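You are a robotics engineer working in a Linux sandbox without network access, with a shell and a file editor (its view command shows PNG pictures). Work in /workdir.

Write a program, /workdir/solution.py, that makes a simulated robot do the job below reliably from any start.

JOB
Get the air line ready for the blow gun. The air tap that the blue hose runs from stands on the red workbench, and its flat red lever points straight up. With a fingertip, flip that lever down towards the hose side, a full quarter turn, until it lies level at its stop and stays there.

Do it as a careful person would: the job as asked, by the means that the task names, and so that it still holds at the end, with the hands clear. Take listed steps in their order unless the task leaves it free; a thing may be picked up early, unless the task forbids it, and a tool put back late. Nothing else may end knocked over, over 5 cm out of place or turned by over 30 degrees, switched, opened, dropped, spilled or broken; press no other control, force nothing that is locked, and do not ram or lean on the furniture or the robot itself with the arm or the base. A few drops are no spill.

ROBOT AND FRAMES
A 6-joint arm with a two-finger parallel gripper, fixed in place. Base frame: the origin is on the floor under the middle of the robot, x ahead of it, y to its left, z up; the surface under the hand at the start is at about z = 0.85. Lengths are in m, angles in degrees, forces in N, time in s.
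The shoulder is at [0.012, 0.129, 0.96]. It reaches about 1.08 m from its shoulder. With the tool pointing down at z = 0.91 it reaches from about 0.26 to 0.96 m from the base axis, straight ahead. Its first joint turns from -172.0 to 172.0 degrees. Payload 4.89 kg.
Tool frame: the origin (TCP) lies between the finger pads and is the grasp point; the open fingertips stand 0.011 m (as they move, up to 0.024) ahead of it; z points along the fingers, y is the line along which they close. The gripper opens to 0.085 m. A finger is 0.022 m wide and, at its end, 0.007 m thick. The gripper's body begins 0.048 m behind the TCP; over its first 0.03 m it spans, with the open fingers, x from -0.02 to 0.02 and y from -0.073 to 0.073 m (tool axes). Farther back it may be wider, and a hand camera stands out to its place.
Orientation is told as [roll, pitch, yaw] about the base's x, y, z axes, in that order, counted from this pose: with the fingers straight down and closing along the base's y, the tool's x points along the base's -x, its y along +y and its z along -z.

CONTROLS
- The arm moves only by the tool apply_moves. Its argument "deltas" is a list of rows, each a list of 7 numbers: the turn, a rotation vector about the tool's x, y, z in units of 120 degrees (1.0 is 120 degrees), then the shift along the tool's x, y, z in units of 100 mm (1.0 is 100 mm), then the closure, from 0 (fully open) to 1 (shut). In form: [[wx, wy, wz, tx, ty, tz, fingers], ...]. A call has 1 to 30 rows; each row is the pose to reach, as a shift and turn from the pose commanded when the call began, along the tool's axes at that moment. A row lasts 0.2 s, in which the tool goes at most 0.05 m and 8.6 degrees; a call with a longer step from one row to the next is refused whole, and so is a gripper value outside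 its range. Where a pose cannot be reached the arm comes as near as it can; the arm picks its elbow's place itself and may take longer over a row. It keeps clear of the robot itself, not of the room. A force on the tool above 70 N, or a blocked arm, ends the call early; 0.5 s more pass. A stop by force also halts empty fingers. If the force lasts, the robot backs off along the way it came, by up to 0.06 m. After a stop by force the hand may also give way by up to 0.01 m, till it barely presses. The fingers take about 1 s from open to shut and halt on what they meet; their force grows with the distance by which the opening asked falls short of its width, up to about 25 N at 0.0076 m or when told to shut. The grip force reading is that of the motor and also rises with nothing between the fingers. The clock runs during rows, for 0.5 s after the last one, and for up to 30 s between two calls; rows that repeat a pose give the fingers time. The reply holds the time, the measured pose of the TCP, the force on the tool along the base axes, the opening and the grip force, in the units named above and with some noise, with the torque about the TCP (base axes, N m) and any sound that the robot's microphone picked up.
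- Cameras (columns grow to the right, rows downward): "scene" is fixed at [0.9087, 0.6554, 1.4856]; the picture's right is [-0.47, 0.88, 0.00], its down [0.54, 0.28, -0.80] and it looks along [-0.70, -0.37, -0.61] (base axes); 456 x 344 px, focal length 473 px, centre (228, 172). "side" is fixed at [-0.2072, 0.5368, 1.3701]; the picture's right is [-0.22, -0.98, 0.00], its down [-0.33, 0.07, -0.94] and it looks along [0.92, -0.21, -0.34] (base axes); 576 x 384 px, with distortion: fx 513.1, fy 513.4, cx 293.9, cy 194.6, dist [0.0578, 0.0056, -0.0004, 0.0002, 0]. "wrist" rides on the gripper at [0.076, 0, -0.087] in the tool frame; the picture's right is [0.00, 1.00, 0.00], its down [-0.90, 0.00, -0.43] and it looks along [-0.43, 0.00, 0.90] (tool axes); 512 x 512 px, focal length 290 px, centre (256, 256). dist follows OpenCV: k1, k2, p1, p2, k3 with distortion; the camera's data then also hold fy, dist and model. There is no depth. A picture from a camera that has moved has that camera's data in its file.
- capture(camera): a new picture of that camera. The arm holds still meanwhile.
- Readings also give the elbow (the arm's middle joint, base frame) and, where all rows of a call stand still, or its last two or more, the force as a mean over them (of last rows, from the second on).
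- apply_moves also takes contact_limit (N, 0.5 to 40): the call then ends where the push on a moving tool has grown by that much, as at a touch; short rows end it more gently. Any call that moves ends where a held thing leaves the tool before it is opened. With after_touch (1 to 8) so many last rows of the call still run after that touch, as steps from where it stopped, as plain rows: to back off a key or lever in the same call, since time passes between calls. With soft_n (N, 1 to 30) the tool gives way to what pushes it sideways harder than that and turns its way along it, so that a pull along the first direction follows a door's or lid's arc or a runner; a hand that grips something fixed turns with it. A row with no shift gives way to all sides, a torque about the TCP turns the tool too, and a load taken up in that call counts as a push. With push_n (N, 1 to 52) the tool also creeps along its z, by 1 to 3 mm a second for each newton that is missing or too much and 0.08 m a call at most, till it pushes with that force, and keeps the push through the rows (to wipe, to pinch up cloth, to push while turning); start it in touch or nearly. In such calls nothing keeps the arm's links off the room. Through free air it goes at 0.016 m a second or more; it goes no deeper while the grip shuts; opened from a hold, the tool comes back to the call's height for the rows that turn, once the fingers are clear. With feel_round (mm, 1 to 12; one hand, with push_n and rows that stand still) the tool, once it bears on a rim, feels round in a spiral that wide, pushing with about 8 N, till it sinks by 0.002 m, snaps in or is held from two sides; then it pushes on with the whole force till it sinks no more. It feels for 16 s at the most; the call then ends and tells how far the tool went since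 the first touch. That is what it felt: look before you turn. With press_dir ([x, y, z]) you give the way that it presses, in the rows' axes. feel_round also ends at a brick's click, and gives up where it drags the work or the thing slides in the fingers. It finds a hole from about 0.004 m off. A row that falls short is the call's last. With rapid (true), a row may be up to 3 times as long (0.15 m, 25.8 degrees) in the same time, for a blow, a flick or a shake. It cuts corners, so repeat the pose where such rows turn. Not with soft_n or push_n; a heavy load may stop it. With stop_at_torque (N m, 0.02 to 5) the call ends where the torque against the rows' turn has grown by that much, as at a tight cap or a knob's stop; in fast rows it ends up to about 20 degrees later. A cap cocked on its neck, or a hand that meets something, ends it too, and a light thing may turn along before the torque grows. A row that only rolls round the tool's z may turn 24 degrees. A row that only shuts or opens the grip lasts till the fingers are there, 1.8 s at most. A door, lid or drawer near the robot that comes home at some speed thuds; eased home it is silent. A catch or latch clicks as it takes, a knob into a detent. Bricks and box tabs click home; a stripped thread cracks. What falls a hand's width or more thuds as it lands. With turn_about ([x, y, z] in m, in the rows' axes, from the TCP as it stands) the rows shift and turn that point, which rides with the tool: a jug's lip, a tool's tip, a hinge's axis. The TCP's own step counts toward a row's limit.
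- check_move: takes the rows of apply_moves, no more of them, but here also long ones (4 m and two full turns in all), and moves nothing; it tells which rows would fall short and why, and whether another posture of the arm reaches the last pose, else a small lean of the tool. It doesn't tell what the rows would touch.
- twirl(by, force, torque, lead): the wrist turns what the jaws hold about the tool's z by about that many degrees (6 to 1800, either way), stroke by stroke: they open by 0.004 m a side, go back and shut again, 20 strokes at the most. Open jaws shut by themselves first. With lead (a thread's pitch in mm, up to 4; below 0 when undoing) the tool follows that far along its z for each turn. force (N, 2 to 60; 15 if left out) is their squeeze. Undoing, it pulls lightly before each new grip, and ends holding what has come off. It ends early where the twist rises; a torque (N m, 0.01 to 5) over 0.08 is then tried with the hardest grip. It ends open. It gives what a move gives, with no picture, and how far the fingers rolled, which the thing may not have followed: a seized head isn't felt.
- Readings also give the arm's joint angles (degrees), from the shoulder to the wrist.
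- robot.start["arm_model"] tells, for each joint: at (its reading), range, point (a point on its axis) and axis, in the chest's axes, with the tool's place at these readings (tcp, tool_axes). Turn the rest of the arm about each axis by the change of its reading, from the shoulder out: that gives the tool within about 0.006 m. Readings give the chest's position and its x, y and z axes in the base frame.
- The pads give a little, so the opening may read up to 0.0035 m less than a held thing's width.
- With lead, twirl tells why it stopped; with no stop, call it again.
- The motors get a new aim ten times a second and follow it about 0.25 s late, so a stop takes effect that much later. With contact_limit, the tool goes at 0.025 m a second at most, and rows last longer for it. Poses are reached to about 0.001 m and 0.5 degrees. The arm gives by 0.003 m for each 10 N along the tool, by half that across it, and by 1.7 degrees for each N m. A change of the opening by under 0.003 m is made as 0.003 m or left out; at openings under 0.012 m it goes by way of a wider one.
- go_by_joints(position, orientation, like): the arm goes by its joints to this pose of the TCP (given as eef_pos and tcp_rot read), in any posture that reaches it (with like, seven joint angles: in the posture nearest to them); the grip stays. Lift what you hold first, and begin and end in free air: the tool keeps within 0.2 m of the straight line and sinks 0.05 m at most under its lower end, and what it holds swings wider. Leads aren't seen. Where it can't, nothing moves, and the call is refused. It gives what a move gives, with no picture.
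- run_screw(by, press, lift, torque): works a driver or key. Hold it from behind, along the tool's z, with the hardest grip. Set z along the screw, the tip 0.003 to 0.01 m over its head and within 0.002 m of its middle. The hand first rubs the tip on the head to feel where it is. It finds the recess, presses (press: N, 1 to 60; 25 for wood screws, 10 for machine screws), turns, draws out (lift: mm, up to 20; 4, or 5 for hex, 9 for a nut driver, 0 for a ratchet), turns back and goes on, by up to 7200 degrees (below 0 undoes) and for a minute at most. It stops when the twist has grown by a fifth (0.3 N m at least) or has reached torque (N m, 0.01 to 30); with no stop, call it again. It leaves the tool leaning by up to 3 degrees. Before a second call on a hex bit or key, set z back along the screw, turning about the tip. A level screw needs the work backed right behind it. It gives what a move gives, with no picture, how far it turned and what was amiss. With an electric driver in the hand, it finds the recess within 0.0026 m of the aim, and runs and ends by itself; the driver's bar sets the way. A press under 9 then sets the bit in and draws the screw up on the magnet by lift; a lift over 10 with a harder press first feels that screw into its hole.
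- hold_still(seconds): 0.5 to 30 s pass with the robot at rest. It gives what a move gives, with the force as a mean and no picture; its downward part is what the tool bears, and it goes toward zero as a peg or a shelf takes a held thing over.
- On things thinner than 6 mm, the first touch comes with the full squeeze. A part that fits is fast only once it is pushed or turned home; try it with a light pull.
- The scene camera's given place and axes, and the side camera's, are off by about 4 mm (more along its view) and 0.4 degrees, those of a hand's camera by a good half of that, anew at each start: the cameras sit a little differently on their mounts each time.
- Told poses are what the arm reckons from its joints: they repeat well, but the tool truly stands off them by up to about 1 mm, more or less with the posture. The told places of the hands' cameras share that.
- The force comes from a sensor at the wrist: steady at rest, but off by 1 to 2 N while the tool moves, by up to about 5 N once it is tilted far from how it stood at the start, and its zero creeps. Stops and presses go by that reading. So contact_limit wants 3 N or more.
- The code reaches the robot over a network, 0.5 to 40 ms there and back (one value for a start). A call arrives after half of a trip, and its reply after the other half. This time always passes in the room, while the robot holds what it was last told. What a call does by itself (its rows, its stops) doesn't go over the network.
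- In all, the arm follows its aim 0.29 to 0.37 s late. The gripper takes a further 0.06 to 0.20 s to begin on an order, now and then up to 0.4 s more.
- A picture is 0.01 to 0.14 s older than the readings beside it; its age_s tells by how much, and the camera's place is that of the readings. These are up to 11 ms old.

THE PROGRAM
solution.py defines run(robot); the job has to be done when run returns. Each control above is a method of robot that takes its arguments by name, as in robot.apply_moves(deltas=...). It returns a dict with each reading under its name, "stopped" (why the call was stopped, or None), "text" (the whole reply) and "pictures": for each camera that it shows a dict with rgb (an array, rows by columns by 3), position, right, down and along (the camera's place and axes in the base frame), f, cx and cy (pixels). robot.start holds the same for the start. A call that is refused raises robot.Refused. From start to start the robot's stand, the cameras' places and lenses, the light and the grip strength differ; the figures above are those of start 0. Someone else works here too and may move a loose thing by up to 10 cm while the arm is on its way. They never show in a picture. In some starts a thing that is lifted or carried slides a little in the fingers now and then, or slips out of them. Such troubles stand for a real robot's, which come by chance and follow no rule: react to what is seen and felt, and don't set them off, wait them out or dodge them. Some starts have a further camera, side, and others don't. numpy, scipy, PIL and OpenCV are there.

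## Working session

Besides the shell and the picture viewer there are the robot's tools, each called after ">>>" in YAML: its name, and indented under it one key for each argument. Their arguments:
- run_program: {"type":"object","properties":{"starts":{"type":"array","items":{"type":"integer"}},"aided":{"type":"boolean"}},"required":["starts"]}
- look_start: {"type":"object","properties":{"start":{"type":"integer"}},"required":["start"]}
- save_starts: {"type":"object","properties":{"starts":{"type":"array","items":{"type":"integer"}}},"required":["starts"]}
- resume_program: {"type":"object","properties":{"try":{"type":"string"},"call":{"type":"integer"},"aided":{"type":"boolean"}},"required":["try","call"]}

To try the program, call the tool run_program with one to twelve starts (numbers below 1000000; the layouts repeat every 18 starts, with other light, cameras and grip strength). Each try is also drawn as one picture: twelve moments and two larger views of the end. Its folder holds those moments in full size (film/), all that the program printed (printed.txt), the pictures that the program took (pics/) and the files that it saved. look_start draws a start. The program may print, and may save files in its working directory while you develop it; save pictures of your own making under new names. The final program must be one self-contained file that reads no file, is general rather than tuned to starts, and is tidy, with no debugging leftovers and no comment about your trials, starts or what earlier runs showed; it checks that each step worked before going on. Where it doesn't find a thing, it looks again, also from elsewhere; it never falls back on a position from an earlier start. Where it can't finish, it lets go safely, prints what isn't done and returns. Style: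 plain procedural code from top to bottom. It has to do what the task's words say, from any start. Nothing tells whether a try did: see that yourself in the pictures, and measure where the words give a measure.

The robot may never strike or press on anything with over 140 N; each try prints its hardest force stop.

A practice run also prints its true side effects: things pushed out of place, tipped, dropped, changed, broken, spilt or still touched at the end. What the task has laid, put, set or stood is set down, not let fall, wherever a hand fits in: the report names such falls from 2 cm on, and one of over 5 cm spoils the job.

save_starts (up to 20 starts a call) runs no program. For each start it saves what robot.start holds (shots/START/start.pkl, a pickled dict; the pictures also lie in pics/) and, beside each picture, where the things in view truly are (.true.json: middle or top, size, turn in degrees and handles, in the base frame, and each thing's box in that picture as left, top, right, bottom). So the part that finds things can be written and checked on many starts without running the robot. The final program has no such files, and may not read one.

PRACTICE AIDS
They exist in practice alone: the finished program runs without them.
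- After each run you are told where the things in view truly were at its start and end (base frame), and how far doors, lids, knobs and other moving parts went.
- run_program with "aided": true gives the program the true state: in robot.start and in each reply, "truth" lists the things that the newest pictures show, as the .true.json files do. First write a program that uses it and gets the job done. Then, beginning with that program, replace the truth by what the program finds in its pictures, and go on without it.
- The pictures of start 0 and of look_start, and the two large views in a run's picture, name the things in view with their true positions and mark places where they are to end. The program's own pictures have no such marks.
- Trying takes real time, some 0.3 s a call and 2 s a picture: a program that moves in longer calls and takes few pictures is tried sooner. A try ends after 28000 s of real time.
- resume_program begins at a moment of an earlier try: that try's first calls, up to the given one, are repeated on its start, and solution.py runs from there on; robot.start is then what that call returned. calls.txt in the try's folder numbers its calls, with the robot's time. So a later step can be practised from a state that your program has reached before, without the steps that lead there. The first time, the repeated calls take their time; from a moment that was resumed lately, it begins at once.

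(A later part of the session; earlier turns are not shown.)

>>> run_program:
  starts: [1800,1801,1802,3603,3604,3605,54006,54007,54008,720009,720010,720017]

```text
start 1800: the program ran to its end; ended at 68 s after 48 calls; force stops 0; side effects: none; picture: runs/009_start1800/film.png
truly, at the start (base frame, m): air valve middle [0.551, 0.512, 0.976], turned to 0.0 degrees (shut 0.0, open 90.0)
truly, at the end (base frame, m): air valve middle [0.551, 0.538, 0.95], turned to 90.0 degrees (shut 0.0, open 90.0); green plastic bag middle [0.562, 0.728, 0.903], turned -178.0 degrees; orange rag middle [0.594, 0.774, 0.956], its own corners [[0.615, 0.851, 0.932], [0.591, 0.853, 0.962], [0.561, 0.723, 0.954], [0.6, 0.69, 0.96]], 95% lying open; magneto cover middle [0.339, 0.665, 0.87], turned -175.0 degrees; pale green tub middle [0.426, 0.795, 0.893], turned 180.0 degrees; white rag middle [0.169, 0.64, 0.85], its own corners [[0.213, 0.7, 0.851], [0.132, 0.677, 0.85], [0.136, 0.597, 0.85], [0.191, 0.579, 0.85]], 100% lying open
truly, parts that move: air valve turns from 0 (shut) to 90 (open) degrees: 0 at the start, 0 to 90 on the way, 90 at the end
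Done: the lever lies level at its stop (seen at 91.5 degrees).

start 1801: the program ran to its end; ended at 68 s after 47 calls; force stops 0; side effects: none; picture: runs/009_start1801/film.png
truly, at the start (base frame, m): air valve middle [0.551, 0.612, 0.976], turned to 0.0 degrees (shut 0.0, open 90.0); degreaser spray trigger middle [-0.073, 0.67, 1.075], turned to -0.0 degrees (shut 0.0, open 20.0); degreaser spray middle [-0.11, 0.67, 0.985], turned 180.0 degrees; chrome collar middle [0.03, 0.66, 0.86], turned 180.0 degrees; white rag middle [0.169, 0.74, 0.85], its own corners [[0.213, 0.8, 0.851], [0.132, 0.777, 0.85], [0.136, 0.697, 0.85], [0.191, 0.679, 0.85]], 100% lying open
truly, at the end (base frame, m): air valve middle [0.551, 0.638, 0.95], turned to 90.0 degrees (shut 0.0, open 90.0); green plastic bag middle [0.562, 0.828, 0.903], turned -178.0 degrees; orange rag middle [0.594, 0.874, 0.956], its own corners [[0.615, 0.951, 0.932], [0.591, 0.953, 0.962], [0.561, 0.823, 0.954], [0.6, 0.79, 0.96]], 95% lying open; magneto cover middle [0.339, 0.765, 0.87], turned -175.0 degrees; pale green tub middle [0.426, 0.895, 0.893], turned 180.0 degrees; white rag middle [0.169, 0.74, 0.85], its own corners [[0.213, 0.8, 0.851], [0.132, 0.777, 0.85], [0.136, 0.697, 0.85], [0.191, 0.679, 0.85]], 100% lying open
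truly, parts that move: air valve turns from 0 (shut) to 90 (open) degrees: 0 at the start, 0 to 90 on the way, 90 at the end; degreaser spray trigger turns from 0 (shut) to 20 (open) degrees: -0 at the start, -0 to -0 on the way, -0 at the end
Done: the lever lies level at its stop (seen at 91.0 degrees).

start 1802: the program ran to its end; ended at 70 s after 49 calls; force stops 0; side effects: none; picture: runs/009_start1802/film.png
truly, at the start (base frame, m): air valve middle [0.551, 0.562, 0.976], turned to 0.0 degrees (shut 0.0, open 90.0)
truly, at the end (base frame, m): air valve middle [0.551, 0.588, 0.95], turned to 90.0 degrees (shut 0.0, open 90.0); green plastic bag middle [0.562, 0.778, 0.903], turned -178.0 degrees; orange rag middle [0.594, 0.824, 0.956], its own corners [[0.615, 0.901, 0.932], [0.59, 0.903, 0.962], [0.561, 0.773, 0.954], [0.6, 0.74, 0.96]], 95% lying open; magneto cover middle [0.339, 0.715, 0.87], turned -175.0 degrees; white rag middle [0.169, 0.69, 0.85], its own corners [[0.213, 0.751, 0.851], [0.132, 0.727, 0.85], [0.135, 0.648, 0.85], [0.191, 0.629, 0.85]], 100% lying open
truly, parts that move: air valve turns from 0 (shut) to 90 (open) degrees: 0 at the start, 0 to 90 on the way, 90 at the end
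Done: the lever lies level at its stop (seen at 90.5 degrees).

start 3603: the program ran to its end; ended at 68 s after 47 calls; force stops 0; side effects: none; picture: runs/009_start3603/film.png
truly, at the start (base frame, m): air valve middle [0.551, 0.512, 0.976], turned to 0.0 degrees (shut 0.0, open 90.0)
truly, at the end (base frame, m): air valve middle [0.551, 0.538, 0.95], turned to 90.0 degrees (shut 0.0, open 90.0); green plastic bag middle [0.562, 0.728, 0.903], turned -178.0 degrees; orange rag middle [0.594, 0.774, 0.956], its own corners [[0.615, 0.851, 0.932], [0.59, 0.853, 0.962], [0.561, 0.723, 0.954], [0.6, 0.69, 0.96]], 95% lying open; magneto cover middle [0.339, 0.665, 0.87], turned -175.0 degrees; white rag middle [0.169, 0.64, 0.85], its own corners [[0.213, 0.701, 0.851], [0.132, 0.677, 0.85], [0.135, 0.598, 0.85], [0.191, 0.579, 0.85]], 100% lying open
truly, parts that move: air valve turns from 0 (shut) to 90 (open) degrees: 0 at the start, 0 to 90 on the way, 90 at the end
Done: the lever lies level at its stop (seen at 91.0 degrees).

start 3604: the program ran to its end; ended at 67 s after 47 calls; force stops 0; side effects: none; picture: runs/009_start3604/film.png
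truly, at the start (base frame, m): air valve middle [0.551, 0.612, 0.976], turned to 0.0 degrees (shut 0.0, open 90.0)
truly, at the end (base frame, m): air valve middle [0.551, 0.638, 0.95], turned to 90.0 degrees (shut 0.0, open 90.0); green plastic bag middle [0.562, 0.828, 0.903], turned -178.0 degrees; orange rag middle [0.594, 0.874, 0.956], its own corners [[0.615, 0.951, 0.932], [0.591, 0.953, 0.962], [0.561, 0.823, 0.954], [0.6, 0.79, 0.96]], 95% lying open; magneto cover middle [0.339, 0.765, 0.87], turned -175.0 degrees; white rag middle [0.169, 0.74, 0.85], its own corners [[0.213, 0.8, 0.851], [0.132, 0.777, 0.85], [0.136, 0.697, 0.85], [0.191, 0.679, 0.85]], 100% lying open
truly, parts that move: air valve turns from 0 (shut) to 90 (open) degrees: 0 at the start, 0 to 90 on the way, 90 at the end
Done: the lever lies level at its stop (seen at 90.5 degrees).

start 3605: the program ran to its end; ended at 69 s after 48 calls; force stops 0; side effects: none; picture: runs/009_start3605/film.png
truly, at the start (base frame, m): air valve middle [0.551, 0.562, 0.976], turned to 0.0 degrees (shut 0.0, open 90.0); degreaser spray trigger middle [-0.073, 0.62, 1.075], turned to -0.0 degrees (shut 0.0, open 20.0); degreaser spray middle [-0.11, 0.62, 0.985], turned 180.0 degrees; chrome collar middle [0.03, 0.61, 0.86], turned 180.0 degrees; measuring jug middle [-0.26, 0.63, 0.922], turned 20.0 degrees; long flange bolt middle [-0.032, 0.706, 0.856], turned -115.0 degrees; lid middle [-0.42, 0.62, 1.065], turned 180.0 degrees
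truly, at the end (base frame, m): air valve middle [0.551, 0.588, 0.95], turned to 90.0 degrees (shut 0.0, open 90.0); green plastic bag middle [0.562, 0.778, 0.903], turned -178.0 degrees; orange rag middle [0.594, 0.824, 0.956], its own corners [[0.615, 0.901, 0.932], [0.591, 0.903, 0.962], [0.561, 0.773, 0.954], [0.6, 0.74, 0.96]], 95% lying open; magneto cover middle [0.339, 0.715, 0.87], turned -175.0 degrees; pale green tub middle [0.426, 0.845, 0.893], turned 180.0 degrees; white rag middle [0.169, 0.69, 0.85], its own corners [[0.213, 0.75, 0.851], [0.132, 0.727, 0.85], [0.136, 0.647, 0.85], [0.191, 0.629, 0.85]], 100% lying open
truly, parts that move: air valve turns from 0 (shut) to 90 (open) degrees: 0 at the start, 0 to 90 on the way, 90 at the end; degreaser spray trigger turns from 0 (shut) to 20 (open) degrees: -0 at the start, -0 to -0 on the way, -0 at the end
Done: the lever lies level at its stop (seen at 90.5 degrees).

start 54006: the program ran to its end; ended at 70 s after 48 calls; force stops 0; side effects: none; picture: runs/009_start54006/film.png
truly, at the start (base frame, m): air valve middle [0.551, 0.512, 0.976], turned to 0.0 degrees (shut 0.0, open 90.0)
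truly, at the end (base frame, m): air valve middle [0.551, 0.538, 0.95], turned to 90.0 degrees (shut 0.0, open 90.0); green plastic bag middle [0.562, 0.728, 0.903], turned -178.0 degrees; orange rag middle [0.594, 0.774, 0.956], its own corners [[0.615, 0.851, 0.932], [0.591, 0.853, 0.962], [0.561, 0.723, 0.954], [0.6, 0.69, 0.96]], 95% lying open; magneto cover middle [0.339, 0.665, 0.87], turned -175.0 degrees; pale green tub middle [0.426, 0.795, 0.893], turned 180.0 degrees; white rag middle [0.169, 0.64, 0.85], its own corners [[0.213, 0.7, 0.851], [0.132, 0.677, 0.85], [0.136, 0.597, 0.85], [0.191, 0.579, 0.85]], 100% lying open
truly, parts that move: air valve turns from 0 (shut) to 90 (open) degrees: 0 at the start, 0 to 90 on the way, 90 at the end
Done: the lever lies level at its stop (seen at 90.8 degrees).

start 54007: the program ran to its end; ended at 72 s after 50 calls; force stops 0; side effects: none; picture: runs/009_start54007/film.png
truly, at the start (base frame, m): air valve middle [0.551, 0.612, 0.976], turned to 0.0 degrees (shut 0.0, open 90.0)
truly, at the end (base frame, m): air valve middle [0.551, 0.638, 0.95], turned to 90.0 degrees (shut 0.0, open 90.0); green plastic bag middle [0.562, 0.828, 0.903], turned -178.0 degrees; orange rag middle [0.594, 0.874, 0.956], its own corners [[0.615, 0.951, 0.932], [0.591, 0.953, 0.962], [0.561, 0.823, 0.954], [0.6, 0.79, 0.96]], 95% lying open; magneto cover middle [0.339, 0.765, 0.87], turned -175.0 degrees; pale green tub middle [0.426, 0.895, 0.893], turned 180.0 degrees; white rag middle [0.169, 0.74, 0.85], its own corners [[0.213, 0.8, 0.851], [0.132, 0.777, 0.85], [0.136, 0.697, 0.85], [0.191, 0.679, 0.85]], 100% lying open
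truly, parts that move: air valve turns from 0 (shut) to 90 (open) degrees: 0 at the start, 0 to 90 on the way, 90 at the end
Done: the lever lies level at its stop (seen at 89.5 degrees).

start 54008: the program ran to its end; ended at 68 s after 48 calls; force stops 0; side effects: none; picture: runs/009_start54008/film.png
truly, at the start (base frame, m): air valve middle [0.551, 0.562, 0.976], turned to 0.0 degrees (shut 0.0, open 90.0)
truly, at the end (base frame, m): air valve middle [0.551, 0.588, 0.95], turned to 90.0 degrees (shut 0.0, open 90.0); green plastic bag middle [0.562, 0.778, 0.903], turned -178.0 degrees; orange rag middle [0.594, 0.824, 0.956], its own corners [[0.615, 0.901, 0.932], [0.59, 0.903, 0.962], [0.561, 0.773, 0.954], [0.6, 0.74, 0.96]], 95% lying open; magneto cover middle [0.339, 0.715, 0.87], turned -175.0 degrees; pale green tub middle [0.426, 0.845, 0.893], turned 180.0 degrees; white rag middle [0.169, 0.69, 0.85], its own corners [[0.213, 0.751, 0.851], [0.132, 0.727, 0.85], [0.135, 0.648, 0.85], [0.191, 0.629, 0.85]], 100% lying open
truly, parts that move: air valve turns from 0 (shut) to 90 (open) degrees: 0 at the start, 0 to 90 on the way, 90 at the end
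Done: the lever lies level at its stop (seen at 90.8 degrees).

start 720009: the program ran to its end; ended at 71 s after 48 calls; force stops 0; side effects: none; picture: runs/009_start720009/film.png
truly, at the start (base frame, m): air valve middle [0.551, 0.512, 0.976], turned to 0.0 degrees (shut 0.0, open 90.0); degreaser spray trigger middle [-0.073, 0.57, 1.075], turned to -0.0 degrees (shut 0.0, open 20.0); degreaser spray middle [-0.11, 0.57, 0.985], turned 180.0 degrees; chrome collar middle [0.03, 0.56, 0.86], turned 180.0 degrees; white rag middle [0.169, 0.64, 0.85], its own corners [[0.213, 0.7, 0.851], [0.132, 0.677, 0.85], [0.136, 0.597, 0.85], [0.191, 0.579, 0.85]], 100% lying open; long flange bolt middle [-0.032, 0.656, 0.856], turned -115.0 degrees; valve cover middle [0.144, 0.735, 0.865], turned -170.0 degrees; medium flange bolt middle [-0.024, 0.701, 0.856], turned -80.0 degrees
truly, at the end (base frame, m): air valve middle [0.551, 0.538, 0.95], turned to 90.0 degrees (shut 0.0, open 90.0); green plastic bag middle [0.562, 0.728, 0.903], turned -178.0 degrees; orange rag middle [0.594, 0.774, 0.956], its own corners [[0.615, 0.851, 0.932], [0.591, 0.853, 0.962], [0.561, 0.723, 0.954], [0.6, 0.69, 0.96]], 95% lying open; magneto cover middle [0.339, 0.665, 0.87], turned -175.0 degrees; pale green tub middle [0.426, 0.795, 0.893], turned 180.0 degrees; white rag middle [0.169, 0.64, 0.85], its own corners [[0.213, 0.7, 0.851], [0.132, 0.677, 0.85], [0.136, 0.597, 0.85], [0.191, 0.579, 0.85]], 100% lying open
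truly, parts that move: air valve turns from 0 (shut) to 90 (open) degrees: 0 at the start, 0 to 90 on the way, 90 at the end; degreaser spray trigger turns from 0 (shut) to 20 (open) degrees: -0 at the start, -0 to -0 on the way, -0 at the end
Done: the lever lies level at its stop (seen at 91.2 degrees).

start 720010: the program ran to its end; ended at 68 s after 47 calls; force stops 0; side effects: none; picture: runs/009_start720010/film.png
truly, at the start (base frame, m): air valve middle [0.551, 0.612, 0.976], turned to 0.0 degrees (shut 0.0, open 90.0)
truly, at the end (base frame, m): air valve middle [0.551, 0.638, 0.95], turned to 90.0 degrees (shut 0.0, open 90.0); green plastic bag middle [0.562, 0.828, 0.903], turned -178.0 degrees; orange rag middle [0.594, 0.874, 0.956], its own corners [[0.615, 0.951, 0.932], [0.591, 0.953, 0.962], [0.561, 0.823, 0.954], [0.6, 0.79, 0.96]], 95% lying open; magneto cover middle [0.339, 0.765, 0.87], turned -175.0 degrees; pale green tub middle [0.426, 0.895, 0.893], turned 180.0 degrees; white rag middle [0.169, 0.74, 0.85], its own corners [[0.213, 0.8, 0.851], [0.132, 0.777, 0.85], [0.136, 0.697, 0.85], [0.191, 0.679, 0.85]], 100% lying open
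truly, parts that move: air valve turns from 0 (shut) to 90 (open) degrees: 0 at the start, 0 to 90 on the way, 90 at the end
Done: the lever lies level at its stop (seen at 90.8 degrees).

start 720017: the program ran to its end; ended at 68 s after 48 calls; force stops 0; side effects: none; picture: runs/009_start720017/film.png
truly, at the start (base frame, m): air valve middle [0.551, 0.562, 0.976], turned to 0.0 degrees (shut 0.0, open 90.0); degreaser spray trigger middle [-0.073, 0.62, 1.075], turned to -0.0 degrees (shut 0.0, open 20.0); degreaser spray middle [-0.11, 0.62, 0.985], turned 180.0 degrees; chrome collar middle [0.03, 0.61, 0.86], turned 180.0 degrees; long flange bolt middle [-0.032, 0.706, 0.856], turned -115.0 degrees; white rag middle [0.169, 0.69, 0.85], its own corners [[0.213, 0.75, 0.851], [0.132, 0.727, 0.85], [0.136, 0.647, 0.85], [0.191, 0.629, 0.85]], 100% lying open; medium flange bolt middle [-0.024, 0.751, 0.856], turned -80.0 degrees; measuring jug middle [-0.26, 0.63, 0.922], turned 20.0 degrees; valve cover middle [0.144, 0.785, 0.865], turned -170.0 degrees
truly, at the end (base frame, m): air valve middle [0.551, 0.588, 0.95], turned to 90.0 degrees (shut 0.0, open 90.0); green plastic bag middle [0.562, 0.778, 0.903], turned -178.0 degrees; orange rag middle [0.594, 0.824, 0.956], its own corners [[0.615, 0.901, 0.932], [0.591, 0.903, 0.962], [0.561, 0.773, 0.954], [0.6, 0.74, 0.96]], 95% lying open; magneto cover middle [0.339, 0.715, 0.87], turned -175.0 degrees; pale green tub middle [0.426, 0.845, 0.893], turned 180.0 degrees; white rag middle [0.169, 0.69, 0.85], its own corners [[0.213, 0.75, 0.851], [0.132, 0.727, 0.85], [0.136, 0.647, 0.85], [0.191, 0.629, 0.85]], 100% lying open
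truly, parts that move: air valve turns from 0 (shut) to 90 (open) degrees: 0 at the start, 0 to 90 on the way, 90 at the end; degreaser spray trigger turns from 0 (shut) to 20 (open) degrees: -0 at the start, -0 to -0 on the way, -0 at the end
Done: the lever lies level at its stop (seen at 89.2 degrees).
```

```bash
cd /workdir; cmp solution.py v3.py && cmp solution.py runs/009_start1800/solution.py && echo "final = tested"; grep -nE "pickle|open\(|truth|FAULT" solution.py; python - <<'E'
import cv2,glob,numpy as np
T=[]
for d in sorted(glob.glob('runs/009_*')):
    im=cv2.imread(sorted(glob.glob(d+'/pics/*wrist.png'))[-1])[140:340,170:410][::-1]
    im=np.ascontiguousarray(im); cv2.putText(im,d.split('start')[1],(4,195),0,0.5,(0,255,255),1); T.append(im)
cv2.imwrite('pics/ends.png',np.vstack([np.hstack(T[i:i+4]) for i in (0,4,8)]))
E
```

```text
final = tested
```

View /workdir/pics/ends.png

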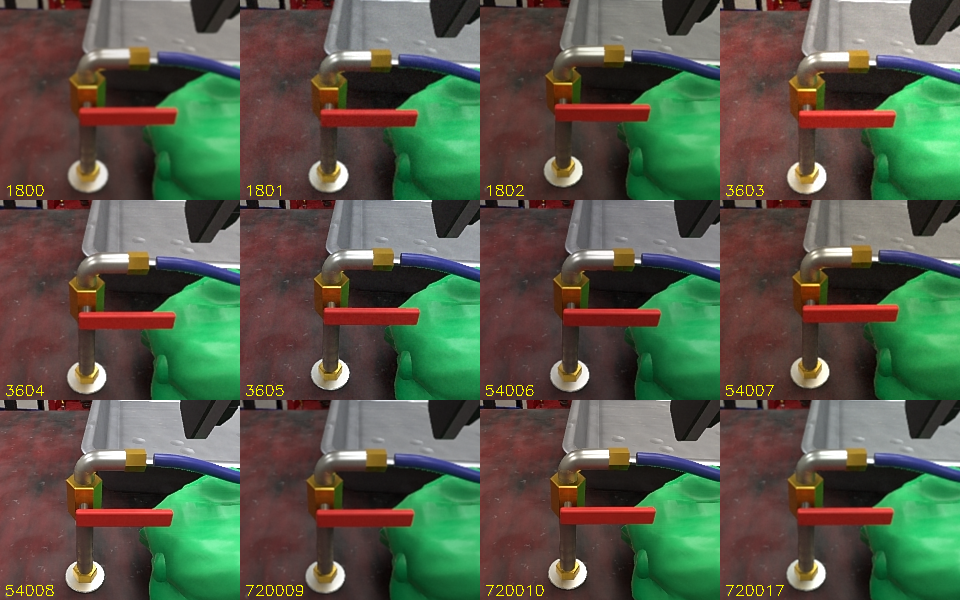

